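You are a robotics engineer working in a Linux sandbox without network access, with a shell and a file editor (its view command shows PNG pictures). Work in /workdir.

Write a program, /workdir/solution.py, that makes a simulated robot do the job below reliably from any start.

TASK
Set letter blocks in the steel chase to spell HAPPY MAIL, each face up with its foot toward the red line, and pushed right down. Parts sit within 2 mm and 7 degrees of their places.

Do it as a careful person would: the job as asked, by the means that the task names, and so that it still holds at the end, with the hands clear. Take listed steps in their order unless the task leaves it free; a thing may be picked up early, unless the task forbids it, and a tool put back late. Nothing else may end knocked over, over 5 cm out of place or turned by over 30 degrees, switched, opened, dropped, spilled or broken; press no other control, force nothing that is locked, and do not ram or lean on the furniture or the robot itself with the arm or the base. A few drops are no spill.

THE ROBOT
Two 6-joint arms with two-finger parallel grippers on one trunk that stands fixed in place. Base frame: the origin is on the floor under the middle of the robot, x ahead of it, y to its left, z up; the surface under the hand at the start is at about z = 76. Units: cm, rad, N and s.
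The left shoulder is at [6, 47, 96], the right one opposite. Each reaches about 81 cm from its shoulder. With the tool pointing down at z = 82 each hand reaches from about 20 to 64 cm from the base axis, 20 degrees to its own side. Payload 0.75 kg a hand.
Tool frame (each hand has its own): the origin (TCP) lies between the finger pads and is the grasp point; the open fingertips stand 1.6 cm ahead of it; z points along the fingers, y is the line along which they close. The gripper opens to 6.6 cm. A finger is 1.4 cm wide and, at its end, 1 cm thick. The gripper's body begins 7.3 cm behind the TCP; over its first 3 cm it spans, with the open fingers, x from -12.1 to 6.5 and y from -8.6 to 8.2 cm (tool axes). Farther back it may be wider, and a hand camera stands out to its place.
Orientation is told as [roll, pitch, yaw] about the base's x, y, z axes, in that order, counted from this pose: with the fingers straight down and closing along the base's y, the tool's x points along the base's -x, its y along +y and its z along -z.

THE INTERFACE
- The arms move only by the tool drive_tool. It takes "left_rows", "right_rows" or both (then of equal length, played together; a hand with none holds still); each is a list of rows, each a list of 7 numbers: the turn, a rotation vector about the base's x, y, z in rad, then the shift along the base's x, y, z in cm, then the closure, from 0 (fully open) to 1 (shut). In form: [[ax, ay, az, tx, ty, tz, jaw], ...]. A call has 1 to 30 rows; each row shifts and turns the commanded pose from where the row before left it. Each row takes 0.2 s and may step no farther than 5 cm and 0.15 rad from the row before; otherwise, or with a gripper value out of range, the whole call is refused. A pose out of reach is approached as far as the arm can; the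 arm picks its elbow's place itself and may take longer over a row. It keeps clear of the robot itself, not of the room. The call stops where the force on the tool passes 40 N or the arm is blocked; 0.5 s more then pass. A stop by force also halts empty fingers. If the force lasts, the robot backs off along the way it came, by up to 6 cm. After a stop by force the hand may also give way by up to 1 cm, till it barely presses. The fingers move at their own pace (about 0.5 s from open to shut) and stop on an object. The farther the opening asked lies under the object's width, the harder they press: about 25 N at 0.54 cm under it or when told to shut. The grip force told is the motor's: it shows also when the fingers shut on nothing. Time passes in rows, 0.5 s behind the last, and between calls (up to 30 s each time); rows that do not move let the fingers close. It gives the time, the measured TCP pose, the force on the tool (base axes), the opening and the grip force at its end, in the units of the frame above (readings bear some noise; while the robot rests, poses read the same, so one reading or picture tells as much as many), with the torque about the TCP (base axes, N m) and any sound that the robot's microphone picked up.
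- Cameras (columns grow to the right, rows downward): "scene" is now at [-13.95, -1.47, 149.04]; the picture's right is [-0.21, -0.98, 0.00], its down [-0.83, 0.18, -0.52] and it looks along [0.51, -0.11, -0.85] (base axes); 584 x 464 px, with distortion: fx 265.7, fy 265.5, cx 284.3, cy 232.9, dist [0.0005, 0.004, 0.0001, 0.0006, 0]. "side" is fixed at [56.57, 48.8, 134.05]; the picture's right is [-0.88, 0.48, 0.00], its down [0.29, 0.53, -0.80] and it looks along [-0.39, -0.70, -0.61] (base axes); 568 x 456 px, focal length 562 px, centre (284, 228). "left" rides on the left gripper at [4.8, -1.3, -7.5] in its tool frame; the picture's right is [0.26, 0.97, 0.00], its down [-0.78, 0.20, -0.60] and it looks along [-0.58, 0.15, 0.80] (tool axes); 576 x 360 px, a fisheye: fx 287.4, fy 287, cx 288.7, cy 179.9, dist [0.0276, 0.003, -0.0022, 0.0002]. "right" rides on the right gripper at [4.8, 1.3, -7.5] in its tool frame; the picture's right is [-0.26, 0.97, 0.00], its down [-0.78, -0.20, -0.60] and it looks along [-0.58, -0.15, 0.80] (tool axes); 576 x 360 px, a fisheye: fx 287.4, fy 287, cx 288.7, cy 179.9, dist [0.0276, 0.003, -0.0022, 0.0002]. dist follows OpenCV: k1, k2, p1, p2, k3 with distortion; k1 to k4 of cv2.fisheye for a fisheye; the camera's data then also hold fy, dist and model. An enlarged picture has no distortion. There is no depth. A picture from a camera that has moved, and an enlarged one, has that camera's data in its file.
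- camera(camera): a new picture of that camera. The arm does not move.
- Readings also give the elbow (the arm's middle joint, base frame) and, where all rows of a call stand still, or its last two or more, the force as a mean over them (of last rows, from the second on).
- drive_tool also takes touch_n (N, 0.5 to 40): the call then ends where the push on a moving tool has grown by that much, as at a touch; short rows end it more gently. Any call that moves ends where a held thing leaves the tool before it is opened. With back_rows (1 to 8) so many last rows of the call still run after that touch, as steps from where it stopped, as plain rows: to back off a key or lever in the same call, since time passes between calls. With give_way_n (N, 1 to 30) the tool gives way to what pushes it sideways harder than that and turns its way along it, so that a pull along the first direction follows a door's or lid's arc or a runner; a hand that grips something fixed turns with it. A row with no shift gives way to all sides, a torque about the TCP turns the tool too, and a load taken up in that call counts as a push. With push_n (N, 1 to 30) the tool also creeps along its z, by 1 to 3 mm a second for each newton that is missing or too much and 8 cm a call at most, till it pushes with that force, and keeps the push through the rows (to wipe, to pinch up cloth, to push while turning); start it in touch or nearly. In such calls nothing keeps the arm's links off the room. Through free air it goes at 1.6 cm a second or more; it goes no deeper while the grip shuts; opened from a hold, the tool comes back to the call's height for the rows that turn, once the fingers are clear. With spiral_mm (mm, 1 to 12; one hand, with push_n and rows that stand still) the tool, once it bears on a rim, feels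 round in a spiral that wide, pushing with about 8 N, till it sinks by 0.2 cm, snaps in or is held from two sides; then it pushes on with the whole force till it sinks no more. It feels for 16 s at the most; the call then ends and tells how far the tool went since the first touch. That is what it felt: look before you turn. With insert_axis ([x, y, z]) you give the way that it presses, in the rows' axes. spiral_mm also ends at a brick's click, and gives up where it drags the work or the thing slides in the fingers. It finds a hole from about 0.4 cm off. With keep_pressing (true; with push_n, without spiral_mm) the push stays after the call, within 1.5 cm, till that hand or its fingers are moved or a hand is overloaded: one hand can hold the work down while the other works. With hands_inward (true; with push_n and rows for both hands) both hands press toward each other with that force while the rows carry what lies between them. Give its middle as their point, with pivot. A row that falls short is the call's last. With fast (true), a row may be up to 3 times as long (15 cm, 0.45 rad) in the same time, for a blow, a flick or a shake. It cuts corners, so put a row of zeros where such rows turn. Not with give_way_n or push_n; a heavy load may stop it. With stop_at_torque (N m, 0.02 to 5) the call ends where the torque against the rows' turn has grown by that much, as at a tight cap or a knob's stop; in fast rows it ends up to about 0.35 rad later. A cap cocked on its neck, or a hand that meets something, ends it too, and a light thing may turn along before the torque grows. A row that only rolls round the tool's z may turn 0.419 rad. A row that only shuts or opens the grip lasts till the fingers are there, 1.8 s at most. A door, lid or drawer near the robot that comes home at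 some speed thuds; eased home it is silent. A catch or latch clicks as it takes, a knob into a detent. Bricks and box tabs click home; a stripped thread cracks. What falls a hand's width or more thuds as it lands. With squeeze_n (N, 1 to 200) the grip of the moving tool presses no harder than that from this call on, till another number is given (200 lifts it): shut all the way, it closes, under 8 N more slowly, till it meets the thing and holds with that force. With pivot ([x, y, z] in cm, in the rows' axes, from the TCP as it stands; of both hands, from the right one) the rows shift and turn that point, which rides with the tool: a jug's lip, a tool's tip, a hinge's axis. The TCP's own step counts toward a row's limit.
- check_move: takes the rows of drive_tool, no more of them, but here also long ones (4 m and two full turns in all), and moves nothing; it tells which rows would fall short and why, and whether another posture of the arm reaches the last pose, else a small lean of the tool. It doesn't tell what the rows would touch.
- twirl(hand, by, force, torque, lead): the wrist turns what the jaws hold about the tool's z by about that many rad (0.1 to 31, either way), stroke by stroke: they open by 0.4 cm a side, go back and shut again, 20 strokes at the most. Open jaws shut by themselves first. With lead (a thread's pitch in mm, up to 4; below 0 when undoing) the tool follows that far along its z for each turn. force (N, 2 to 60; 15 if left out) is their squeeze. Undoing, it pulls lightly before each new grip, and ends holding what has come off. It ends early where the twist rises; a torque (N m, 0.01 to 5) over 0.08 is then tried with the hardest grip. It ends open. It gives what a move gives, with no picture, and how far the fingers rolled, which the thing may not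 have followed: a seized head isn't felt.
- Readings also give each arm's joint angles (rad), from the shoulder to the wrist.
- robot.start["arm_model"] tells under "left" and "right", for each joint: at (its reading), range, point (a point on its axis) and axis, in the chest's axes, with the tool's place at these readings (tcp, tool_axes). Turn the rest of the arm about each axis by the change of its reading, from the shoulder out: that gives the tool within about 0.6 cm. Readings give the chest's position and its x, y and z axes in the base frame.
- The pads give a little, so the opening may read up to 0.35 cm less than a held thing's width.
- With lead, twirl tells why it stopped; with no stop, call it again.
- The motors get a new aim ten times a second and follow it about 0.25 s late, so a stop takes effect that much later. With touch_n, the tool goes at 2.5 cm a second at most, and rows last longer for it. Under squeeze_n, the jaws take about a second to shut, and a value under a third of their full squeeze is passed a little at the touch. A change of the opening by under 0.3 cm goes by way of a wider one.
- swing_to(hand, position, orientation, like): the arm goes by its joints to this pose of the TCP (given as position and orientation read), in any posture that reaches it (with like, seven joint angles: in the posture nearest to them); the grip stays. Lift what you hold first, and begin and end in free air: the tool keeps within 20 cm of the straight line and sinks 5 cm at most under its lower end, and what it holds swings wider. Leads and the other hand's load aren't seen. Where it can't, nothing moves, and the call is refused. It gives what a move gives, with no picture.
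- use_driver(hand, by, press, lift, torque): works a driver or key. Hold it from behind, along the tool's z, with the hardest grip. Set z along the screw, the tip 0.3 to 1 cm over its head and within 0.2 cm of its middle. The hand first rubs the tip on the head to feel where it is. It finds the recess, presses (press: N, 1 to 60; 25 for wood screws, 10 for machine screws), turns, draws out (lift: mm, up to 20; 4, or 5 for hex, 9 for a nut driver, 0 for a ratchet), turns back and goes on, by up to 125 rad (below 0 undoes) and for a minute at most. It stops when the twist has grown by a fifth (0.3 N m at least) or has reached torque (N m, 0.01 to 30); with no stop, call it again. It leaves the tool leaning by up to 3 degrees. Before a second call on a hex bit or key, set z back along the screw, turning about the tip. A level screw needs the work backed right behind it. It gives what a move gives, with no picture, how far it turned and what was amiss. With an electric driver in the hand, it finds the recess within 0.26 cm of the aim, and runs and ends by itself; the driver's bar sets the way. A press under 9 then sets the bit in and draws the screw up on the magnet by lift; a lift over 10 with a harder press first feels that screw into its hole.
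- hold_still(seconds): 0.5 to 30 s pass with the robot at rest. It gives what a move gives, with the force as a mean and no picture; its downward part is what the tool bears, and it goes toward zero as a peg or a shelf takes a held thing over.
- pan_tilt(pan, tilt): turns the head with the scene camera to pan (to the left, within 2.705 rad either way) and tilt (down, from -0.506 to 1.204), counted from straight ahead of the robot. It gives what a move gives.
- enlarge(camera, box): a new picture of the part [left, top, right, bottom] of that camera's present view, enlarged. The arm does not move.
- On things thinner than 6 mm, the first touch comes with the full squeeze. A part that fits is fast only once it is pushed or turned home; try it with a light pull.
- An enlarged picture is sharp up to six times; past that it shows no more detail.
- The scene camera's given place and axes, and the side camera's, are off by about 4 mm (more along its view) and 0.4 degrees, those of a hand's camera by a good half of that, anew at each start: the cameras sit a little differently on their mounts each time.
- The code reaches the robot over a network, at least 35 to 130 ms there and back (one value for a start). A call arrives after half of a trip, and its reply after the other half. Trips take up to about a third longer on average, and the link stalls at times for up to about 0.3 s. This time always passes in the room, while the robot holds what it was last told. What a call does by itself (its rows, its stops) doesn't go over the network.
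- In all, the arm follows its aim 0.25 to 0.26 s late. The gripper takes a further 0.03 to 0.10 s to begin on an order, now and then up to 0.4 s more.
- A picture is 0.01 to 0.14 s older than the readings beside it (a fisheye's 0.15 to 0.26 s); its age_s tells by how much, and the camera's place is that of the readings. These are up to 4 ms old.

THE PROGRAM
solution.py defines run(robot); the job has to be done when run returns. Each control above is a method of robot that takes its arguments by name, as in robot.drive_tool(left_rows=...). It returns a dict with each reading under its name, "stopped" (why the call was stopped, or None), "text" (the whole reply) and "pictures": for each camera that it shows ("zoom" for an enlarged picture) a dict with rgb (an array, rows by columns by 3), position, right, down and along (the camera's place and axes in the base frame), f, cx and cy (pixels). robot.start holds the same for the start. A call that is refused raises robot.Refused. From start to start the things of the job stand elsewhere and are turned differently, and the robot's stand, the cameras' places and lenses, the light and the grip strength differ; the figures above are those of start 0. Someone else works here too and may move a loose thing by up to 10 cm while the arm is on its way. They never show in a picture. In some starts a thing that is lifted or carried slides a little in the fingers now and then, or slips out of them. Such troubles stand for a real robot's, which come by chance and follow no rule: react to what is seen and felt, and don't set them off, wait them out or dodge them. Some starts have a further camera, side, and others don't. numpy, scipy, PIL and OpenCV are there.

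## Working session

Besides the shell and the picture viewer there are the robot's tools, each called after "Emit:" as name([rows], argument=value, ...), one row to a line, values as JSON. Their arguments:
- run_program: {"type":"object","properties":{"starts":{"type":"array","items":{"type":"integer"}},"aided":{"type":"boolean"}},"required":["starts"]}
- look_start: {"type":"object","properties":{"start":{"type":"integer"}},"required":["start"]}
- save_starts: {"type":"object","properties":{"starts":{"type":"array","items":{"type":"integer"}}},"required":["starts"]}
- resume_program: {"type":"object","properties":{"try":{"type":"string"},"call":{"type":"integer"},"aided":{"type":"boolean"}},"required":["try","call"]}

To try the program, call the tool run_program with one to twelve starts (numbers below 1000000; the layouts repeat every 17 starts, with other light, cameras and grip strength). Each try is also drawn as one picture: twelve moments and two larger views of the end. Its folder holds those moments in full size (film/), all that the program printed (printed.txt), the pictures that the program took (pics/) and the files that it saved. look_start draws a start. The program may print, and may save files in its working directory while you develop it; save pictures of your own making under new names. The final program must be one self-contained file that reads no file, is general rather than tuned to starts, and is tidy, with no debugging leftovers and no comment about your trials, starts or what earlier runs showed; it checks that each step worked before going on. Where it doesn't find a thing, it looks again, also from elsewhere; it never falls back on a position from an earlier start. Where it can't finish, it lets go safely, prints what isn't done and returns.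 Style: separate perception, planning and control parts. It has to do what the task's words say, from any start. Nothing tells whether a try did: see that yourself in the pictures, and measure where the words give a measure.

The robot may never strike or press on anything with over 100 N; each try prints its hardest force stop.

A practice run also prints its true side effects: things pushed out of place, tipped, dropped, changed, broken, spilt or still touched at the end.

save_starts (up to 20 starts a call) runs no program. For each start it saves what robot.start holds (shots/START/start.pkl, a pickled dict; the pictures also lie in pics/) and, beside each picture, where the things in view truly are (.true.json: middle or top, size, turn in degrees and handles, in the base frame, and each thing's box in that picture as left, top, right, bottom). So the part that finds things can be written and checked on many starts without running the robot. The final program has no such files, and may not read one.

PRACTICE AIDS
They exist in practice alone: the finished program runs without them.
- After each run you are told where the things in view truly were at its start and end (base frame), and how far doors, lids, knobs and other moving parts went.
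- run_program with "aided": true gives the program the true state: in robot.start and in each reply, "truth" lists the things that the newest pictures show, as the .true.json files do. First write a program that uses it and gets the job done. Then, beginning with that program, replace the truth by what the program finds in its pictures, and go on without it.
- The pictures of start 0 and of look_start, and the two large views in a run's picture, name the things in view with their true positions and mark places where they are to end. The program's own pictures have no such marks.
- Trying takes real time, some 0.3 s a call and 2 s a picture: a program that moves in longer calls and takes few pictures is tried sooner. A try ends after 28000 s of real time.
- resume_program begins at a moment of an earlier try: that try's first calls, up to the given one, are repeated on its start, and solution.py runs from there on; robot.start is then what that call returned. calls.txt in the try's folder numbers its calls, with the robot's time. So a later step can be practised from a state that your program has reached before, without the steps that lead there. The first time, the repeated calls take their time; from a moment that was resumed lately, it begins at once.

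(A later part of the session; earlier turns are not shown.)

```bash
cd /workdir; cat src/a_geometry.py src/b_things.py src/c_vision.py
```

```text
"""Sets letter blocks into the steel chase so that they spell HAPPY MAIL.

Lengths are in cm and angles in rad. A pose is a 4 x 4 matrix.
"""
import itertools
from collections import Counter
from dataclasses import dataclass, replace

import cv2
import numpy as np
from scipy.ndimage import gaussian_filter, map_coordinates
from scipy.spatial import ConvexHull
from scipy.spatial.transform import Rotation

# ======================================================================
# Geometry
# ======================================================================

X, Y, Z = np.eye(3)
FINGERS_DOWN = np.diag([-1.0, 1.0, -1.0, 1.0])


def frame(shift=(0, 0, 0), turn=(0, 0, 0)):
    pose = np.eye(4)
    pose[:3, :3] = cv2.Rodrigues(np.array(turn, float))[0]
    pose[:3, 3] = shift
    return pose


def inverse(pose):
    result = np.eye(4)
    result[:3, :3] = pose[:3, :3].T
    result[:3, 3] = -pose[:3, 3] @ pose[:3, :3]
    return result


def carry(pose, points):
    return np.asarray(points, float) @ pose[:3, :3].T + pose[:3, 3]


def turn_of(matrix):
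    return Rotation.from_matrix(matrix[:3, :3]).as_rotvec()


def nudged(pose, step):
    """The pose shifted by step[:3] and turned by step[3:], in its own axes."""
    return pose @ frame(step[:3], step[3:])


def step_to(pose, other):
    """The step with which nudged() takes the pose to the other."""
    change = inverse(pose) @ other
    return np.r_[change[:3, 3], turn_of(change)]


def raised(pose, height):
    return frame(height * Z) @ pose


def heading(pose):
    return np.arctan2(pose[1, 0], pose[0, 0])


def tilt(pose):
    """The angle between the pose's z and the upright."""
    return np.arccos(np.clip(pose[2, 2], -1, 1))


def lean_of(tool):
    """How far a tool pose is turned from straight down about the line along which the fingers close."""
    return np.arctan2(tool[2, 0], -tool[2, 2])


def wrap(angle):
    return (angle + np.pi) % (2 * np.pi) - np.pi


def unit(vectors):
    return vectors / np.maximum(np.linalg.norm(vectors, axis=-1, keepdims=True), 1e-9)


def box_corners(xs, ys, zs):
    return np.array(list(itertools.product(xs, ys, zs)), float)


def tool_reading(reply, side):
    turn = Rotation.from_euler("xyz", reply[side + "_orientation"]).as_rotvec()
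    return frame(reply[side + "_position"], turn) @ FINGERS_DOWN


class Chain:
    """Kinematics of an arm: waist, shoulder, elbow and a roll-pitch-roll wrist."""

    JOINTS = [0, 1, 3, 4, 5, 6]

    def __init__(self, start, side):
        model = start["arm_model"][side]
        points = np.array(model["point"])[self.JOINTS]
        angles = np.array(model["at"])[self.JOINTS]
        self.limits = np.array(model["range"])[self.JOINTS]
        self.shoulder = start["chest position"] + points[1] @ np.array(start["chest axes"])
        upper = points[2] - points[1]
        self.upper = np.linalg.norm(upper)
        self.crank = np.arctan2(upper[:2] @ unit((points[4] - points[1])[:2]), upper[2]) - angles[1]
        self.mirror = np.sign(model["axis"][0][2])
        self.fore = np.linalg.norm(points[4] - points[2])
        self.hand = np.linalg.norm(model["tcp"] - points[4])

    def as_told(self, q):
        """The joint angles as the robot counts them."""
        return np.insert(q * [self.mirror, 1, 1, self.mirror, 1, self.mirror], 2, 0)

    def reach(self, q):
        """Level distances from the shoulder to the elbow and to the wrist."""
        elbow = self.upper * np.sin(q[1] + self.crank)
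        return elbow, elbow + self.fore * np.sin(q[1] + q[2])

    def pose(self, q):
        out = self.reach(q)[1]
        up = self.upper * np.cos(q[1] + self.crank) + self.fore * np.cos(q[1] + q[2])
        wrist = self.shoulder + [out * np.cos(q[0]), out * np.sin(q[0]), up]
        return (frame(wrist, q[0] * Z) @ frame(turn=(q[1] + q[2]) * Y) @ frame(turn=q[3] * Z)
                @ frame(turn=q[4] * Y) @ frame(self.hand * Z, q[5] * Z))

    def stretch(self, pose):
        """Distance from the shoulder to the wrist, as a share of the greatest."""
        return np.linalg.norm(carry(pose, -self.hand * Z) - self.shoulder) / (self.upper + self.fore)

    def solve(self, pose):
        """Joint angles for a pose, elbow up; beyond reach the arm is straight."""
        arm = carry(pose, -self.hand * Z) - self.shoulder
        waist = np.arctan2(arm[1], arm[0])
        cosine = (arm @ arm - self.upper ** 2 - self.fore ** 2) / (2 * self.upper * self.fore)
        bend = np.arccos(np.clip(cosine, -1, 1))
        upper = (np.arctan2(np.hypot(arm[0], arm[1]), arm[2])
                 - np.arctan2(self.fore * np.sin(bend), self.upper + self.fore * np.cos(bend)))
        w = (frame(turn=waist * Z) @ frame(turn=(upper + bend) * Y)).T @ pose
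        return np.array([waist, upper - self.crank, bend + self.crank, np.arctan2(w[1, 2], w[0, 2]),
                         np.arccos(np.clip(w[2, 2], -1, 1)), np.arctan2(w[2, 1], -w[2, 0])])


# ======================================================================
# The things of the job
# ======================================================================

TEXT, BLANK = "HAPPY MAIL", "a toppled block"
TABLE_Z = 76.0
WORK_AREA = (20.0, 60.0, -44.0, 36.0)

# A block's frame lies in the middle of its letter's face, y toward the letter's head.
BLOCK_HALF, BLOCK_HEIGHT, BLOCK_ROUNDING, RELIEF = 1.0, 2.33, 0.08, 0.125
BLOCK_CORNERS = box_corners((-BLOCK_HALF, BLOCK_HALF), (-BLOCK_HALF, BLOCK_HALF), (0, -BLOCK_HEIGHT))
BLOCK_CENTRE = -BLOCK_HEIGHT / 2 * Z

# The chase's frame lies in the middle of its top, x along the text, y away from the red line.
CHASE_HALF, CHASE_HEIGHT, PITCH = (13.75, 2.885), 1.43, 2.45
POCKET_Y, POCKET_DEPTH, POCKET_HALF, CHAMFER = 0.59, 0.9, 1.04, 0.1
POCKET_X = {slot: (slot - 4.5) * PITCH for slot, letter in enumerate(TEXT) if letter != " "}
LINE_Y, LINE_HALF = -1.197, (12.41, 0.067)

TRAY_HALF, TRAY_FLOOR, TRAY_RIM = (20.5, 6.75), 0.4, 1.1

# Outlines of the raised letters as x y pairs in 0.01 cm; a hole follows after a bar.
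LETTER_OUTLINES = {
    "A": "-11 79 11 79 80 -79 46 -79 27 -36 -27 -36 -46 -79 -80 -79 | 0 29 13 -6 -13 -6",
    "E": "-48 79 48 79 48 49 -15 49 -15 15 45 15 45 -14 -15 -14 -15 -49 48 -49 48 -78 -48 -78",
    "H": "-68 79 -35 79 -35 15 35 15 35 79 68 79 68 -79 35 -79 35 -15 -35 -15 -35 -79 -68 -79",
    "I": "-16.5 79 16.5 79 16.5 -79 -16.5 -79",
    "L": "-49.5 79 -17 79 -17 -48.5 49.5 -48.5 49.5 -79 -49.5 -79",
    "M": "-74 -79 -74 79 -46 79 0 23 46 79 74 79 74 -79 41 -79 41 22 4 -22 -4 -22 -41 22 -41 -79",
    "O": "81 0 75 31 57 57 31 74 0 80 -31 74 -57 57 -75 31 -81 0 -75 -31 -57 -57 -31 -74 0 -80 31 -74 57 -57 75 -31"
         " | 49 0 42 24 24 42 0 49 -24 42 -42 24 -49 0 -42 -24 -24 -42 0 -49 24 -42 42 -24",
    "P": "-52 79 0 79 20 77 33 71 44 60 50 47 52 32 49 16 43 4 30 -8 16 -14 -19 -15 -19 -79 -52 -79"
         " | -19 51 3 51 15 45 19 33 15 21 3 15 -19 15",
    "R": "-65 79 -20 80 -5 78 10 72 22 62 29 47 31 26 26 10 14 -4 64 -78 25 -78 -17 -14 -32 -14 -32 -78 -65 -78"
         " | -32 50 -14 50 -3 44 0 32 -4 20 -14 14 -32 14",
    "S": "6 78 -13 76 -30 70 -40 59 -46 38 -40 10 -26 -3 5 -22 14 -35 8 -47 -10 -49 -28 -40 -46 -20 -46 -61 -34 -71"
         " -12 -78 12 -76 27 -70 37 -60 44 -38 37 -8 21 7 -9 27 -15 39 -5 49 12 47 39 27 39 65 21 75",
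    "T": "-67 79 67 79 67 48 16 48 16 -79 -16 -79 -16 48 -67 48",
    "Y": "-76 79 -37 79 0 32 37 79 76 79 16 1 16 -79 -16 -79 -16 1",
}

# The straight-sided letters of the words EMBOSSING CHASE on the chase's margin, and where each begins.
PRINT_OUTLINES = {
    "A": "0 0 23 64 38 64 61 0 48 0 42 16 19 16 13 0 | 22 26 30.5 52 39 26",
    "E": "0 0 0 64 50 64 50 54 13 54 13 37 47 37 47 27 13 27 13 10 52 10 52 0",
    "H": "0 0 0 64 13 64 13 38 41 38 41 64 54 64 54 0 41 0 41 27 13 27 13 0",
    "I": "0 0 0 64 13 64 13 0",
    "M": "0 0 0 64 18 64 32 18 46 64 64 64 64 0 52 0 52 48 37 0 27 0 12 48 12 0",
    "N": "0 0 0 64 15 64 42 17 42 64 54 64 54 0 39 0 12 47 12 0",
}
PRINT_Y = -2.43
PRINT_X = [("E", -4.52), ("M", -3.905), ("I", -0.55), ("N", -0.28), ("H", 2.005), ("A", 2.635), ("E", 3.935)]

# A finger in the tool's axes, y counted outward from its inner face.
FULL_OPENING, FINGERTIP = 6.6, np.array([0.35, 0, 1.64])
FINGER_EDGES = [((0.65, 0.0, 1.64), (0.0, 0.0, 1.64)),
                ((-0.25, 0.02, 1.36), (-2.18, 0.55, -4.0)),
                ((1.47, 1.54, -1.5), (0.9, 0.37, 1.29))]
FINGER_BLADE = [(0.85, 0, 1.64), (-0.15, 0, 1.64), (0.85, 0.26, 1.6), (-0.15, 0.26, 1.6),
                (2.0, 2.6, -4.1), (2.1, 0.5, -3.9), (-2.2, 0.55, -4.0), (-2.2, 2.6, -4.0)]
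FINGER_KNUCKLE = [(x, y, z) for y in (0.6, 1.7, 2.8)
                  for x, z in ((2.1, -3.8), (2.8, -4.4), (3.05, -4.9), (2.8, -5.8), (-1.0, -7.0), (-2.2, -4.0))]


def seat(slot):
    """The pose, in the chase's frame, of a block pushed right down."""
    return frame((POCKET_X[slot], POCKET_Y, BLOCK_HEIGHT - POCKET_DEPTH))


def stand(place, quarter):
    """The pose, in the chase's frame, of a block that stands on the margin in front of a place of the text."""
    return frame(((place - 4.5) * PITCH, -1.85, BLOCK_HEIGHT), quarter * np.pi / 2 * Z)


def standing(pose):
    """The pose that a block falls into from standing tipped on an edge."""
    corners = carry(pose, BLOCK_CORNERS)
    edge = corners[np.argsort(corners[:, 2])[:2]].mean(0)
    return frame(edge, tilt(pose) * unit(np.cross(pose[:3, 2], Z))) @ frame(-edge) @ pose


@dataclass(eq=False)
class Block:
    letter: str
    pose: np.ndarray
    foot_known: bool = True

    @classmethod
    def as_seen(cls, letter, pose):
        """A block known by its face alone, which for some letters leaves head and foot open."""
        return cls(letter, pose, foot_known=letter not in "HI")

    @property
    def upright(self):
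        return tilt(self.pose) < 0.2


# ======================================================================
# Perception: fitting known shapes to pictures
# ======================================================================

# The change of colour across an edge, from its left to its right.
DARK_TO_LIGHT = np.array([0.5, 0.4, 0.1])
INK_TO_WOOD = np.array([0.9, 0.1, -0.5])
RED_TO_GREY = np.array([-0.5, 0.6, 0.3])
ANY_CHANGE = np.zeros(3)


def sample(image, pixels):
    flat = pixels.reshape(-1, pixels.shape[-2], 2).astype(np.float32)
    values = cv2.remap(image, flat, None, cv2.INTER_LINEAR, borderMode=cv2.BORDER_CONSTANT)
    return values.reshape(pixels.shape[:-1] + image.shape[2:])


def redness(rgb):
    red, green, blue = np.moveaxis(rgb, -1, 0)
    return np.maximum(red - 2 * green + blue, 0) / (red + green + blue + 20)


def warmth(rgb):
    return (rgb[..., 0] - rgb[..., 2]) / (rgb.sum(-1) + 20)


def brightness(rgb):
    return np.log(rgb @ DARK_TO_LIGHT.astype(np.float32) + 10)


def grid(xs, ys):
    return np.stack([*np.meshgrid(xs, ys), np.zeros((len(ys), len(xs)))], -1)


def rectangle(x, y, half_x, half_y):
    return np.array([(-1, -1), (1, -1), (1, 1), (-1, 1)]) * [half_x, half_y] + [x, y]


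def along_lines(lines, spacing, margin=0.0):
    """Evenly spaced points on (start, end) lines, and the lines' directions there."""
    points, tangents = [], []
    for start, end in np.array(lines, float):
        length = np.linalg.norm(end - start)
        count = max(1, round((length - 2 * margin) / spacing))
        ways = margin + (np.arange(count) + 0.5) / count * (length - 2 * margin)
        points.append(start + np.outer(ways / length, end - start))
        tangents.append(np.tile((end - start) / length, (count, 1)))
    return np.vstack(points), np.vstack(tangents)


def along_outlines(loops, spacing, margin=0.0):
    loops = [np.c_[corners, np.zeros(len(corners))] for corners in loops]
    return along_lines([line for loop in loops for line in zip(loop, np.roll(loop, -1, 0))], spacing, margin)


def joined_edges(*groups):
    """Joins (points, tangents, colour change) groups into three arrays."""
    return (np.vstack([g[0] for g in groups]), np.vstack([g[1] for g in groups]),
            np.vstack([np.tile(g[2], (len(g[0]), 1)) for g in groups]))


class View:
    """A picture and its camera. Points are given in the camera's axes."""

    def __init__(self, picture):
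        axes = np.transpose([picture["right"], picture["down"], picture["along"]])
        self.pose = frame(picture["position"], turn_of(axes))
        self.focal = np.array([picture["f"], picture.get("fy", picture["f"])])
        self.centre = np.array([picture["cx"], picture["cy"]])
        self.fisheye = picture["dist"] if picture.get("model") == "fisheye" else None
        self.rgb = picture["rgb"].astype(np.float32)
        self.clear = np.zeros(self.rgb.shape[:2], np.float32)
        self.clear[3:-3, 3:-3] = 1

    def project(self, points):
        side, depth = points[..., :2], np.maximum(points[..., 2:], 0.05)
        if self.fisheye is None:
            return side / depth * self.focal + self.centre
        angle = np.arctan2(np.linalg.norm(side, axis=-1, keepdims=True), depth)
        radius = angle * np.polyval([*self.fisheye[::-1], 1], angle ** 2)
        return unit(side) * radius * self.focal + self.centre

    def cover(self, corners):
        """Marks what lies behind a convex body as hidden."""
        corners = ((corners[:, None] + corners) / 2).reshape(-1, 3)
        hull = cv2.convexHull(np.clip(self.project(corners), -2e4, 2e4).astype(np.int32))
        cv2.fillConvexPoly(self.clear, hull, 0)
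        cv2.polylines(self.clear, [hull], True, 0, 5)

    def colours(self, points):
        """The colours at the points, and whether each is in plain sight."""
        pixels = self.project(points)
        return sample(self.rgb, pixels), sample(self.clear, pixels) > 0.99


class Lettering:
    """Dark letters on a plane, from (outline, x, y) items."""

    def __init__(self, items):
        self.loops = []
        for outline, x, y in items:
            for number, text in enumerate(outline.split("|")):
                loop = np.array(text.split(), np.float32).reshape(-1, 2) / 100
                anticlockwise = cv2.contourArea(loop, oriented=True) > 0
                self.loops.append((loop if anticlockwise == (number == 0) else loop[::-1]) + [x, y])
        self.outline, self.tangents = along_outlines(self.loops, 0.07, 0.04)

    def ink(self, points):
        """The share of letter, from 0 to 1, at points of the plane."""
        drawing = np.zeros((1000, 1000), np.float32)
        cv2.fillPoly(drawing, [np.int32(np.round(loop * 100 + 500)) for loop in self.loops], 1)
        return sample(cv2.GaussianBlur(drawing, (0, 0), 5), points[..., :2] * 100 + 500)


class LetterShape(Lettering):
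    """A letter block, of which so much of the height shows."""

    SLACK, LEAST_SCORE = 0.1, 1.42
    FACE = grid(*[np.linspace(-0.86, 0.86, 17)] * 2).reshape(-1, 3) - RELIEF / 2 * Z

    def __init__(self, letter, shown_height):
        super().__init__([(LETTER_OUTLINES[letter], 0, 0)])
        self.shown_height = shown_height
        self.bare = 1 - self.ink(self.FACE)

    def patterns(self, eye):
        return [(warmth, self.FACE, self.bare)]

    def edges(self, eye):
        wall_seen = ((eye - self.outline) * np.cross(self.tangents, Z)).sum(1) > 0
        letter = self.outline - RELIEF * np.outer(wall_seen, Z)
        return joined_edges((letter, self.tangents, INK_TO_WOOD), (*self.silhouette(eye), ANY_CHANGE))

    def silhouette(self, eye):
        middle = -(BLOCK_HEIGHT + RELIEF) / 2 * Z
        core = np.array([BLOCK_HALF, BLOCK_HALF, (BLOCK_HEIGHT - RELIEF) / 2]) - BLOCK_ROUNDING
        points, tangents = [], []
        for one, two in itertools.combinations([X, Y, Z, -X, -Y, -Z], 2):
            tangent, centre = np.cross(one, two), middle + (one + two) * core
            if tangent.any() and ((eye - centre) @ one) * ((eye - centre) @ two) < 0:
                outward = unit(np.cross(tangent, eye - centre))
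                centre = centre + BLOCK_ROUNDING * outward * np.sign(outward @ (one + two))
                points.append(centre + np.outer(np.linspace(-0.8, 0.8, 11), tangent))
                tangents.append(np.tile(tangent, (11, 1)))
        shown = np.vstack(points)[:, 2] > -self.shown_height
        return np.vstack(points)[shown], np.vstack(tangents)[shown]


class ChaseShape:
    """The chase with its pockets, its red line and its print."""

    SLACK, LEAST_SCORE = 0.35, 0.9

    def __init__(self):
        pockets = [rectangle(x, POCKET_Y, POCKET_HALF, POCKET_HALF) for x in POCKET_X.values()]
        self.walls, self.tangents = along_outlines(pockets, 0.15, 0.12)
        self.outward = np.cross(self.tangents, Z)
        self.line = along_outlines([rectangle(0, LINE_Y, *LINE_HALF)], 0.2)
        self.line_ends = along_lines([[(end * LINE_HALF[0], LINE_Y - end * 0.03, 0),
                                       (end * LINE_HALF[0], LINE_Y + end * 0.03, 0)] for end in (-1, 1)], 0.002)
        self.rim = along_outlines([rectangle(0, 0, *CHASE_HALF)], 0.3, 0.2)
        self.print = Lettering([(PRINT_OUTLINES[letter], x, PRINT_Y) for letter, x in PRINT_X])
        self.strip = grid(np.arange(-13.25, 13.3, 0.5), LINE_Y + np.array([-0.4, 0, 0.4])).reshape(-1, 3)

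    @staticmethod
    def inset(points):
        """How far points lie inside the nearest pocket."""
        along = np.abs(points[..., :1] - list(POCKET_X.values())).min(-1)
        return POCKET_HALF - np.maximum(along, np.abs(points[..., 1] - POCKET_Y))

    def hollow(self, points):
        """The share of pocket, from 0 to 1, at points of the top."""
        return np.clip(0.5 + self.inset(points) / 0.4, 0, 1)

    @staticmethod
    def red(points):
        return np.exp(-((points[..., 1] - LINE_Y) / 0.2) ** 2) * (np.abs(points[..., 0]) < LINE_HALF[0])

    def patterns(self, eye):
        inside, outside = (self.walls[::3] + way * self.outward[::3] for way in (-0.2, 0.18))
        signs = np.repeat([-1.0, 1.0], len(inside))
        return [(brightness, np.vstack([inside - 0.1 * Z, outside]), signs), (redness, self.strip, self.red(self.strip))]

    def edges(self, eye):
        slant = ((eye - self.walls) * self.outward).sum(1) / eye[2]
        mouths, floors = self.walls + CHAMFER * self.outward, self.walls - POCKET_DEPTH * Z
        brinks = np.where((slant[:, None] > 0) & (slant[:, None] < 1), self.walls - CHAMFER * Z, mouths)
        floor_seen = (slant < -0.05) & (self.inset(floors + (eye - floors) * POCKET_DEPTH / eye[2]) > 0.04)
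        rim, along_rim = self.rim
        foot_seen = ((eye - rim) * np.cross(along_rim, Z)).sum(1) > 0.1 * eye[2]
        return joined_edges((brinks, self.tangents, DARK_TO_LIGHT),
                            (rim[foot_seen] - CHASE_HEIGHT * Z, along_rim[foot_seen], ANY_CHANGE),
                            (floors[floor_seen], self.tangents[floor_seen], -DARK_TO_LIGHT),
                            (self.print.outline, self.print.tangents, DARK_TO_LIGHT),
                            (*self.line, RED_TO_GREY), (*self.line_ends, RED_TO_GREY), (*self.rim, ANY_CHANGE))


class FingersShape:
    """The two fingers at an opening, in the tool's frame."""

    def __init__(self, opening):
        self.opening = opening
        points, tangents = along_lines(FINGER_EDGES, 0.15)
        self.points = np.vstack([self.placed(points, side) for side in (-1, 1)])
        self.tangents = np.vstack([tangents * [side, 1, side] for side in (-1, 1)])

    def placed(self, points, side):
        return (np.array(points) + self.opening / 2 * Y) * [1, side, 1]

    def bodies(self):
        return [self.placed(part, side) for part in (FINGER_BLADE, FINGER_KNUCKLE) for side in (-1, 1)]

    def edges(self, eye):
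        return joined_edges((self.points, self.tangents, DARK_TO_LIGHT))

    def patterns(self, eye):
        across = 0.15 * unit(np.cross(self.tangents, eye - self.points))
        signs = np.repeat([1.0, -1.0], len(across))
        return [(brightness, np.vstack([self.points + across, self.points - across]), signs)]


LETTERS = {letter: LetterShape(letter, np.inf) for letter in LETTER_OUTLINES}
SUNK_LETTERS = {letter: LetterShape(letter, BLOCK_HEIGHT - POCKET_DEPTH) for letter in LETTER_OUTLINES}
CHASE = ChaseShape()


def correlation(seen, expected, weights):
    """Weighted correlation along the last axis; low where little is in sight."""
    total = weights.sum(-1, keepdims=True) + 1e-6
    seen = seen - (seen * weights).sum(-1, keepdims=True) / total
    expected = expected - (expected * weights).sum(-1, keepdims=True) / total
    norm = np.sqrt((weights * seen ** 2).sum(-1) * (weights * expected ** 2).sum(-1)) + 1e-6
    return (weights * seen * expected).sum(-1) / norm * np.minimum(total[..., 0] / 40, 1)


def search(view, patterns, prior, spread, draws=1500):
    """The pose, drawn from around the prior, at which the patterns match best, and that match."""
    rng = np.random.default_rng(0)
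    values, vectors = np.linalg.eigh(spread)
    root = vectors * np.sqrt(np.maximum(values, 0))
    pixels_per_cm = view.focal[0] / np.linalg.norm(prior[:3, 3])
    best = np.zeros((1, 6))
    for width, blur in ((1.0, 0.14), (0.4, 0.11), (0.16, 0.08), (0.06, 0.06)):
        tried = np.repeat(best, draws // len(best), 0)
        tried = np.vstack([best, tried + width * rng.normal(size=tried.shape)])
        steps = tried @ root.T
        turns = (prior[:3, :3] @ Rotation.from_rotvec(steps[:, 3:]).as_matrix()).astype(np.float32)
        origins = carry(prior, steps[:, None, :3]).astype(np.float32)
        match = 0
        for feature, points, expected in patterns:
            image = gaussian_filter(feature(view.rgb), blur * pixels_per_cm)
            pixels = view.project(points.astype(np.float32) @ turns.transpose(0, 2, 1) + origins)
            match = match + correlation(sample(image, pixels), expected, sample(view.clear, pixels)) / len(patterns)
        order = np.argsort(0.002 * (tried ** 2).sum(1) - match)
        best, draws = tried[order[:max(2, int(30 * width))]], min(draws, 900)
    return nudged(prior, root @ best[0]), float(match[order[0]])


def find_edges(view, pixels, along, changes, radius):
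    """The clearest edges near each pixel: how far to its right they lie, and how well they show (0 to 1)."""
    offsets = np.arange(-radius - 1, radius + 1.1, 0.25)
    lines = pixels[:, None] + offsets[:, None] * along[:, None, ::-1] * [-1, 1]
    smooth = cv2.GaussianBlur(view.rgb, (0, 0), 0.6)
    profile = sum(sample(smooth, lines + shift * along[:, None]) for shift in (-2, -1, 0, 1, 2)) / 5
    slope = profile[:, 6:] - profile[:, :-6]
    unsigned = np.linalg.norm(slope, axis=-1) * 0.6 + np.abs(slope[..., 0] - slope[..., 2])
    response = np.where(changes.any(1)[:, None], (slope * changes[:, None]).sum(-1), unsigned)
    strength = np.maximum(response[:, 1:-1] - 2, 0) * (sample(view.clear, lines[:, 4:-4]) > 0.99)
    strength *= (response[:, 1:-1] >= response[:, :-2]) & (response[:, 1:-1] > response[:, 2:])
    peaks = np.argsort(-strength, 1)[:, :2 + int(radius / 4)]
    strength = np.take_along_axis(strength, peaks, 1)
    return offsets[4:-4][peaks], strength / (strength + 10)


@dataclass
class Sighting:
    """A thing's pose in the camera's axes, how firmly the picture fixes it, and the share of its edges found."""
    pose: np.ndarray
    information: np.ndarray
    support: float


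def fit(view, shape, prior, spread, pose, slack=0.15):
    """Lays the shape's edges on the picture's, from many first guesses within about the slack of the pose."""
    rng = np.random.default_rng(0)
    stiffness = np.linalg.inv(spread + 1e-7 * np.eye(6))
    distance = min(np.linalg.norm(pose[:3, 3]), 14.0)
    for radius, tries in ((max(4, round(slack * view.focal[0] / distance)), 80), (3, 8), (2, 1)):
        points, tangents, changes = shape.edges(inverse(pose)[:3, 3])
        pixels = view.project(carry(pose, points))
        shown = sample(view.clear, pixels) > 0.99
        if shown.sum() < 12:
            return Sighting(pose, np.zeros((6, 6)), 0.0)
        points, tangents, changes, pixels = points[shown], tangents[shown], changes[shown], pixels[shown]
        along = unit(view.project(carry(pose, points + 0.01 * tangents)) - pixels)
        offsets, quality = find_edges(view, pixels, along, changes, radius)
        moved = np.stack([view.project(carry(nudged(pose, 1e-4 * axis), points)) - pixels for axis in np.eye(6)], 1)
        slopes = (moved * along[:, None, ::-1] * [-1, 1]).sum(-1) / 1e-4
        leeway = np.linalg.inv(stiffness + slopes.T @ slopes / len(slopes) / (0.35 * radius) ** 2)
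        steps = rng.normal(size=(tries, 6)) @ np.linalg.cholesky(leeway).T
        steps[0] = 0
        off_prior = step_to(prior, pose)
        for blur in np.geomspace(min(2.5, radius / 2), 0.7, 10):
            matches = quality * np.exp(-0.5 * ((offsets - (steps @ slopes.T)[..., None]) / blur) ** 2)
            totals = matches.sum(-1) + 0.25
            information = (slopes.T * (1 - 0.25 / totals)[:, None]) @ slopes / (2 * blur ** 2)
            pulls = ((matches * offsets).sum(-1) / totals) @ slopes / (2 * blur ** 2) - stiffness @ off_prior
            steps = np.linalg.solve(information + stiffness, pulls[..., None])[..., 0]
        best = np.argmax(np.log(totals).sum(1) - ((steps + off_prior) @ stiffness * (steps + off_prior)).sum(1))
        pose = nudged(pose, steps[best])
    found = matches[best].sum(-1)[changes.any(1)] > 0.1
    return Sighting(pose, information[best], found.sum() / max(len(found), 25))


def recognise(view, shape, prior, spread):
    """A sighting of the shape near the prior, or None where it doesn't show."""
    wide = np.trace(spread[:3, :3]) > 0.5
    guess, match = search(view, shape.patterns(inverse(prior)[:3, 3]), prior, spread, 4000 if wide else 900)
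    sighting = fit(view, shape, prior, spread, guess, shape.SLACK)
    return sighting if match + sighting.support > shape.LEAST_SCORE else None


def variances(shift, turn, pivot=(0, 0, 0)):
    """The spread of a pose that may be shifted, and turned about a point, by about so much."""
    lever = np.eye(6)
    lever[:3, 3:] = np.cross(pivot, np.eye(3)).T
    return lever @ np.diag(np.r_[np.broadcast_to(shift, 3), np.broadcast_to(turn, 3)] ** 2) @ lever.T
```

```bash
cd /workdir; cat src/d_survey.py src/e_handeye.py
```

```text
# ======================================================================
# Perception: the table as the head's camera shows it
# ======================================================================

@dataclass
class Scene:
    chase: np.ndarray
    tray: np.ndarray
    loose: list
    placed: dict

    @property
    def blocks(self):
        return self.loose + list(self.placed.values())

    @property
    def empty_slots(self):
        return [slot for slot in POCKET_X if slot not in self.placed]

    @property
    def lost_letters(self):
        """The letters that are still needed and not known to lie anywhere."""
        return list(Counter(TEXT[slot] for slot in self.empty_slots) - Counter(block.letter for block in self.loose))

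    def floor(self, points):
        """The height of the table, the tray or the chase under the points."""
        height = CHASE_HEIGHT * within(self.chase, CHASE_HALF, points)
        if self.tray is not None:
            height = height + TRAY_RIM * within(self.tray, TRAY_HALF, points)
            height = height - (TRAY_RIM - TRAY_FLOOR) * within(self.tray, np.subtract(TRAY_HALF, 0.6), points)
        return TABLE_Z + height

    def shape_of(self, letter, pose):
        """How a block at this pose looks: whole, or with its lower part in a pocket."""
        sunk = pose[2, 3] < self.chase[2, 3] + BLOCK_HEIGHT - 0.05 and within(self.chase, CHASE_HALF, pose[:3, 3])
        return (SUNK_LETTERS if sunk else LETTERS)[letter]

    def recall(self, earlier):
        """Takes over the set blocks that are now hidden, and which way round those that haven't moved stand."""
        for slot, block in earlier.placed.items():
            if slot not in self.placed and any(within(block.pose, (1.9, 3.5), b.pose[:3, 3]) for b in self.loose):
                self.placed[slot] = block
                self.loose = [b for b in self.loose if not within(block.pose, (1, 1), b.pose[:3, 3])]
        known = [block for block in earlier.blocks if block.foot_known]
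        for block, old in itertools.product(self.blocks, known):
            turn = wrap(heading(block.pose) - heading(old.pose))
            if (not block.foot_known and block.letter == old.letter and abs(np.sin(turn)) < 0.3
                    and within(old.pose, (0.6, 0.6), block.pose[:3, 3])):
                block.pose = block.pose @ frame(turn=np.pi * (abs(turn) > 2) * Z)
                block.foot_known = True

    def proofread(self):
        """Counts a block as loose where it sits in the wrong pocket or the wrong way round."""
        for slot, block in list(self.placed.items()):
            turn = wrap(heading(block.pose) - heading(self.chase))
            if block.letter != TEXT[slot] or abs(turn if block.foot_known else np.sin(turn)) > 0.3:
                self.loose.append(self.placed.pop(slot))


def within(pose, half, points):
    return (np.abs(carry(inverse(pose), points)[..., :2]) < half).all(-1)


def zoom_boxes(view, count=3):
    """Overlapping parts of a picture that together cover the work area."""
    corners = box_corners(WORK_AREA[:2], WORK_AREA[2:], [TABLE_Z + BLOCK_HEIGHT])
    pixels = view.project(carry(inverse(view.pose), corners))
    (left, top), (right, bottom) = np.maximum(pixels.min(0), 0), np.minimum(pixels.max(0), view.rgb.shape[1::-1])
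    width = (right - left) / (count - 0.3)
    return [[int(x), int(top), int(x + width), int(bottom)] for x in np.linspace(left, right - width, count)]


class Plan:
    """The work area redrawn from straight above, true to scale at one height."""

    STEP = 0.08

    def __init__(self, views, height):
        self.height = height
        self.origin = np.array(WORK_AREA[::2])
        points = grid(np.arange(*WORK_AREA[:2], self.STEP), np.arange(*WORK_AREA[2:], self.STEP)) + height * Z
        self.rgb = np.full(points.shape, 100, np.float32)
        for view in views:
            colours, shown = view.colours(carry(inverse(view.pose), points))
            self.rgb[shown] = colours[shown]

    def read(self, image, points):
        return sample(image, (points[..., :2] - self.origin) / self.STEP)

    def find_plate(self, half, drawings, near=None):
        """The pose at which (feature, drawing) pairs of a large flat thing match best, and that match."""
        if near is None:
            step, centre, reach, yaws = 0.3, np.mean(np.reshape(WORK_AREA, (2, 2)), 1), 32.0, np.arange(-180, 180, 3)
        else:
            step, centre, reach, yaws = 0.08, near[:2, 3], 1.0, np.degrees(heading(near)) + np.arange(-3, 3.1, 0.25)
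        images = [gaussian_filter(feature(self.rgb), 0.7 * step / self.STEP) for feature, _ in drawings]
        own = grid(*[step * np.arange(-round(h / step), round(h / step) + 1) for h in half])
        templates = [cv2.GaussianBlur(draw(own).astype(np.float32), (0, 0), 0.7) for _, draw in drawings]
        field = grid(*[step * np.arange(-round((h + reach) / step), round((h + reach) / step) + 1) for h in half])
        best = (None, -1)
        for yaw in np.radians(yaws):
            points = carry(frame((*centre, self.height), yaw * Z), field)
            match = np.mean([steady_match(self.read(image, points), template)
                             for image, template in zip(images, templates)], 0)
            row, column = np.unravel_index(match.argmax(), match.shape)
            if match.max() > best[1]:
                best = (frame(points[row + len(own) // 2, column + own.shape[1] // 2], yaw * Z), match.max())
        return best

    def find_chase(self):
        def bare_steel(rgb):
            return brightness(rgb) - 4 * warmth(rgb)

        pockets, line = (bare_steel, lambda points: -CHASE.hollow(points)), (redness, CHASE.red)
        rough, match = self.find_plate((CHASE_HALF[0], 1.9), [pockets, line])
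        lettering = (brightness, lambda points: -CHASE.print.ink(points))
        return self.find_plate(CHASE_HALF, [lettering, line], rough)[0] if match > 0.4 else None

    def find_tray(self):
        half, board = np.add(TRAY_HALF, 1.5), (warmth, lambda points: (np.abs(points[..., :2]) < TRAY_HALF).all(-1))
        tray, match = self.find_plate(half, [board], self.find_plate(half, [board])[0])
        return tray if match > 0.5 else None

    def ink_spots(self):
        """Places where something dark and narrow lies on wood."""
        light = gaussian_filter(self.rgb @ DARK_TO_LIGHT.astype(np.float32), 0.7)
        closed = cv2.morphologyEx(light, cv2.MORPH_CLOSE, np.ones((11, 11)))
        ink = gaussian_filter(np.maximum(1 - light / (closed + 5) - 0.25, 0), 0.5 / self.STEP)
        wood = gaussian_filter(warmth(self.rgb), 0.5 / self.STEP)
        rows, columns = np.nonzero((ink == cv2.dilate(ink, np.ones((15, 15)))) & (ink > 0.045) & (wood > 0.02))
        return np.c_[columns, rows] * self.STEP + self.origin

    def find_letters(self, likely_spots):
        """The blocks whose letters face up, the surest first."""
        image, wood = gaussian_filter(brightness(self.rgb), 0.5), warmth(self.rgb)
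        face = LetterShape.FACE
        drawings = np.array([shape.bare for shape in LETTERS.values()])
        drawings = unit(drawings - drawings.mean(1, keepdims=True))
        found = []
        for spot in np.vstack([likely_spots, self.ink_spots()]):
            yaws = np.radians(np.arange(0, 360, 10))
            for shifts in (np.linspace(-0.72, 0.72, 13), np.linspace(-0.12, 0.12, 7)):
                tried = box_corners(spot[0] + shifts, spot[1] + shifts, yaws)
                points = (tried[:, 0] + 1j * tried[:, 1])[:, None] + np.outer(np.exp(1j * tried[:, 2]), face @ [1, 1j, 0])
                seen = self.read(image, np.stack([points.real, points.imag], -1))
                match = unit(seen - seen.mean(1, keepdims=True)) @ drawings.T
                best, letter = np.unravel_index(match.argmax(), match.shape)
                spot, yaws = tried[best, :2], tried[best, 2] + np.radians(np.arange(-8, 9, 2))
            pose = frame((*spot, self.height), tried[best, 2] * Z)
            name = list(LETTERS)[letter]
            contrast = np.polyfit(LETTERS[name].bare, seen[best], 1)[0]
            bare = self.read(wood, carry(pose, face))[drawings[letter] > 0]
            if match.max() > 0.8 and contrast > 0.68 and np.median(bare) > 0.05:
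                found.append((match.max(), name, pose))
        return [Block.as_seen(name, pose) for _, name, pose in sorted(found, key=lambda item: -item[0])]

    def find_blanks(self):
        """Plain wooden squares of a block's size, as toppled blocks show them, the clearest first."""
        slope_y, slope_x = np.gradient(gaussian_filter(np.log(self.rgb + 10), (0.8, 0.8, 0)), axis=(0, 1))
        patch, yaws = grid(*[self.STEP * np.arange(-20, 21)] * 2), np.radians(np.arange(0, 90, 6))
        scores = np.zeros((len(yaws), *self.rgb.shape[:2]), np.float32)
        for (number, yaw), quarter in itertools.product(enumerate(yaws), range(4)):
            axes = frame(turn=(yaw + quarter * np.pi / 2) * Z)[:3, :2].astype(np.float32)
            out, along = np.moveaxis(patch @ axes, -1, 0)
            edge = np.exp(-((out - 1.03) / 0.1) ** 2) * (np.abs(along) < 0.8)
            inside = np.maximum(np.abs(out), np.abs(along)) < 0.75
            slope = np.minimum(np.linalg.norm(slope_x * axes[0, 0] + slope_y * axes[1, 0], axis=-1), 0.06)
            side = cv2.filter2D(slope, -1, edge / edge.sum() - 1.5 * inside / inside.sum())
            scores[number] += np.sqrt(np.maximum(side, 0))
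        best = scores.max(0) * (gaussian_filter(warmth(self.rgb), 0.4 / self.STEP) > 0.06)
        rows, columns = np.nonzero((best == cv2.dilate(best, np.ones((31, 31)))) & (best > 0.3))
        return [Block(BLANK, frame((*(self.origin + self.STEP * np.array([column, row])), self.height),
                                   yaws[scores[:, row, column].argmax()] * Z))
                for row, column in sorted(zip(rows, columns), key=lambda spot: -best[spot])]


def steady_match(image, template):
    """Correlation with a template at each place; low where the image is nearly even."""
    match = cv2.matchTemplate(image, template, cv2.TM_CCOEFF_NORMED)
    product = cv2.matchTemplate(image, template, cv2.TM_CCOEFF) / template.size / template.std()
    return np.where(product > 0.003, match, 0)


def read_scene(views, earlier):
    """The chase, the tray and the upright blocks in the head camera's pictures; None without the chase."""
    chase = Plan(views, TABLE_Z + CHASE_HEIGHT).find_chase()
    if chase is None:
        return None
    scene = Scene(chase, Plan(views, TABLE_Z + TRAY_FLOOR).find_tray(), [], {})
    eye, seats = views[0].pose[:3, 3], {slot: chase @ seat(slot) for slot in POCKET_X}
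    plan, spots = Plan(views, TABLE_Z + TRAY_FLOOR + BLOCK_HEIGHT), []
    for _, letter, pose in plan.find_letters([goal[:2, 3] for goal in seats.values()]):
        spot = pose[:3, 3].copy()
        if any(np.linalg.norm(spot - other) < 1.7 for other in spots):
            continue
        spots.append(spot)
        slot = next((slot for slot, goal in seats.items() if within(goal, (0.35, 0.35), spot)), None)
        height = scene.floor(spot) + BLOCK_HEIGHT if slot is None else seats[slot][2, 3]
        pose[:3, 3] = eye + (spot - eye) * (height - eye[2]) / (spot[2] - eye[2])
        if slot is None:
            scene.loose.append(Block.as_seen(letter, pose))
        else:
            scene.placed[slot] = Block.as_seen(letter, pose)
    if earlier is not None:
        scene.recall(earlier)
    scene.proofread()
    return scene


# ======================================================================
# Perception: what a hand's camera shows
# ======================================================================

# How far a block may be from where it is believed: on a level surface, in a pocket, or any way up.
STANDING_DOUBT = variances((0.15, 0.15, 0.02), (0, 0, 0.04))
SEATED_DOUBT = variances((0.1, 0.1, 0.3), 0.05)
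WIDE_DOUBT = variances(0.5, 0.25, BLOCK_CENTRE)


class HandEye:
    """Where a hand truly is, learnt from how known things look from it.

    The errors of the readings are six joint offsets, the sag of two joints, a shift of the
    whole arm, and a small rest that changes as the hand moves.
    """

    REST = variances(0.1, 0.006)

    def __init__(self, chain, start, side):
        reading = tool_reading(start, side)
        self.chain = chain
        self.told_mount = inverse(View(start["pictures"][side]).pose) @ reading
        self.mount = self.told_mount
        self.reading = reading
        self.errors = np.zeros(17)
        self.spread = np.diag(np.r_[[0.035] * 6, [3e-4] * 2, [0.9, 0.9, 0.5], np.sqrt(np.diag(self.REST))] ** 2)
        self.narrow(self.slopes(reading, self.true_pose(reading)), np.linalg.inv(variances(1.2, 0.07)), 0)

    def true_pose(self, reading, errors=None):
        errors = self.errors if errors is None else errors
        q = self.chain.solve(reading)
        elbow, wrist = self.chain.reach(q)
        sag = [0, errors[6] * wrist, errors[7] * (wrist - elbow), 0, 0, 0]
        change = inverse(self.chain.pose(q)) @ self.chain.pose(q + errors[:6] + sag)
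        return nudged(frame(errors[8:11]) @ reading @ change, errors[11:])

    def reading_for(self, pose, rounds=4):
        reading = pose
        for _ in range(rounds):
            reading = pose @ inverse(self.true_pose(reading)) @ reading
        return reading

    def slopes(self, reading, pose):
        """How the pose of a thing, as seen from the hand, changes with each error."""
        seen = inverse(self.true_pose(reading)) @ pose
        return np.transpose([step_to(seen, inverse(self.true_pose(reading, self.errors + change)) @ pose) / 1e-5
                             for change in 1e-5 * np.eye(len(self.errors))])

    def narrow(self, slopes, information, other_spread):
        spread = slopes @ self.spread @ slopes.T + other_spread
        weight = np.linalg.solve(information @ spread + np.eye(6), information)
        self.spread = self.spread - self.spread @ slopes.T @ weight @ slopes @ self.spread
        self.spread = (self.spread + self.spread.T) / 2

    def loosen(self, shift):
        """Allows for the things having been measured anew."""
        self.spread[8:10, 8:10] += shift ** 2 * np.eye(2)

    def follow(self, reading):
        """Lets the rest fade with the way that the hand has gone."""
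        step = step_to(self.reading, reading)
        kept = np.exp(-np.linalg.norm(step[:3]) / 15 - np.linalg.norm(step[3:]))
        fading = np.r_[np.ones(11), np.full(6, kept)]
        self.errors, self.spread = self.errors * fading, self.spread * np.outer(fading, fading)
        self.spread[11:, 11:] += (1 - kept ** 2) * self.REST
        self.reading = reading

    def find_fingers(self, view, opening):
        """Measures how the camera sits on the hand; False where the fingers don't show well."""
        fingers, spread = FingersShape(opening), variances(0.3, 0)
        guess, _ = search(view, fingers.patterns(inverse(self.told_mount)[:3, 3]), self.told_mount, spread)
        sighting = fit(view, fingers, self.told_mount, spread, guess, 0.1)
        if sighting.support > 0.6:
            self.mount = sighting.pose
        return sighting.support > 0.6

    def in_camera(self, pose):
        return self.mount @ inverse(self.true_pose(self.reading)) @ pose

    def cover_blocks(self, view, blocks):
        for block in blocks:
            corners = carry(self.in_camera(block.pose), BLOCK_CORNERS * 1.03)
            if corners[:, 2].min() > 1:
                view.cover(corners)

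    def sight(self, view, shape, pose, doubt, bias):
        """Learns from a thing believed to be within the doubt of the pose; gives its pose, or None if not seen."""
        prior, slopes = self.in_camera(pose), self.slopes(self.reading, pose)
        spread = slopes @ self.spread @ slopes.T + doubt + bias
        sighting = recognise(view, shape, prior, spread)
        if sighting is None:
            return None
        surprise = np.linalg.solve(spread, step_to(prior, sighting.pose))
        self.errors = self.errors + self.spread @ slopes.T @ surprise
        self.narrow(slopes, sighting.information, doubt + bias)
        return nudged(pose, doubt @ surprise)

    def sight_chase(self, view, chase, blocks):
        self.cover_blocks(view, blocks)
        below = inverse(self.in_camera(chase)) @ self.mount
        bias = variances((0.01, 0.01, 0.03), (0.025, 0.008, 0.002), below[:3, 3] * [1, 1, 0])
        return self.sight(view, CHASE, chase, np.zeros((6, 6)), bias) is not None

    def sight_block(self, view, scene, block, doubt):
        """Measures a block, allowing for more than the doubt if need be; False where it doesn't show."""
        bias = variances((0.01, 0.01, 0.06), (0.02, 0.02, 0.003))
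        for allowed in [doubt, WIDE_DOUBT] if tilt(block.pose) < 0.05 else [WIDE_DOUBT]:
            pose = self.sight(view, scene.shape_of(block.letter, block.pose), block.pose, allowed, bias)
            if pose is not None:
                block.pose = pose
                return True
        return False

    def guess_blocks(self, view, letter, known_blocks):
        """Poses, any way up, that a further block with this letter may have in a picture, the likeliest first."""
        self.cover_blocks(view, known_blocks)
        shape, guesses = LETTERS[letter], []
        view.pose = self.true_pose(self.reading) @ inverse(self.mount)
        plan = Plan([view], TABLE_Z + 2.0)
        for spot in plan.ink_spots():
            point = carry(inverse(view.pose), (*spot, plan.height))
            for turn in Rotation.create_group("I").as_rotvec():
                prior = frame(point, turn)
                ray = unit(point) @ prior[:3, :3]
                spread = variances(0.3, 0.35) + np.outer(*[np.r_[0.8 * ray, 0, 0, 0]] * 2)
                if ray[2] < -0.25:
                    guesses.append(search(view, shape.patterns(-ray), prior, spread, 600))
        poses = []
        for guess, _ in sorted(guesses, key=lambda item: -item[1])[:6]:
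            sighting = recognise(view, shape, guess, variances(0.15, 0.1))
            if sighting and all(np.abs(step_to(pose, sighting.pose)).max() > 0.5 for pose in poses):
                poses.append(sighting.pose)
        return [view.pose @ pose for pose in poses]

    def measure_hold(self, view, shape, hold):
        """The tool's pose in the frame of the block that it holds, or None; the block is then marked as hiding."""
        order = slice(None) if abs(hold[1, 1]) > 0.7 else [1, 0, 2]
        for slide, swing in ((0.2, 0.1), (0.5, 0.35), (0.9, 0.6)):
            spread = variances(np.array([slide, 0.06, slide])[order], np.array([0.025, swing, 0.025])[order], -0.6 * Z)
            sighting = recognise(view, shape, self.mount @ inverse(hold), spread)
            if sighting is not None:
                view.cover(carry(sighting.pose, BLOCK_CORNERS * 1.03))
                return inverse(sighting.pose) @ self.mount
        return None

    def faces_foot(self, view, block):
        """Whether the block's foot, which bears a small letter, lies where it is believed to; None if not seen."""
        pose = self.in_camera(block.pose)
        side = np.sign(inverse(pose)[1, 3])
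        wall = grid(*[np.linspace(-0.65, 0.65, 27)] * 2)[..., [0, 2, 1]] + [0, side * BLOCK_HALF, -1.15]
        colours, shown = view.colours(carry(pose, wall))
        if shown.mean() < 0.9:
            return None
        dark, light = np.percentile(colours[shown] @ DARK_TO_LIGHT, [4, 70])
        return (dark < 0.68 * light) == (side < 0)
```

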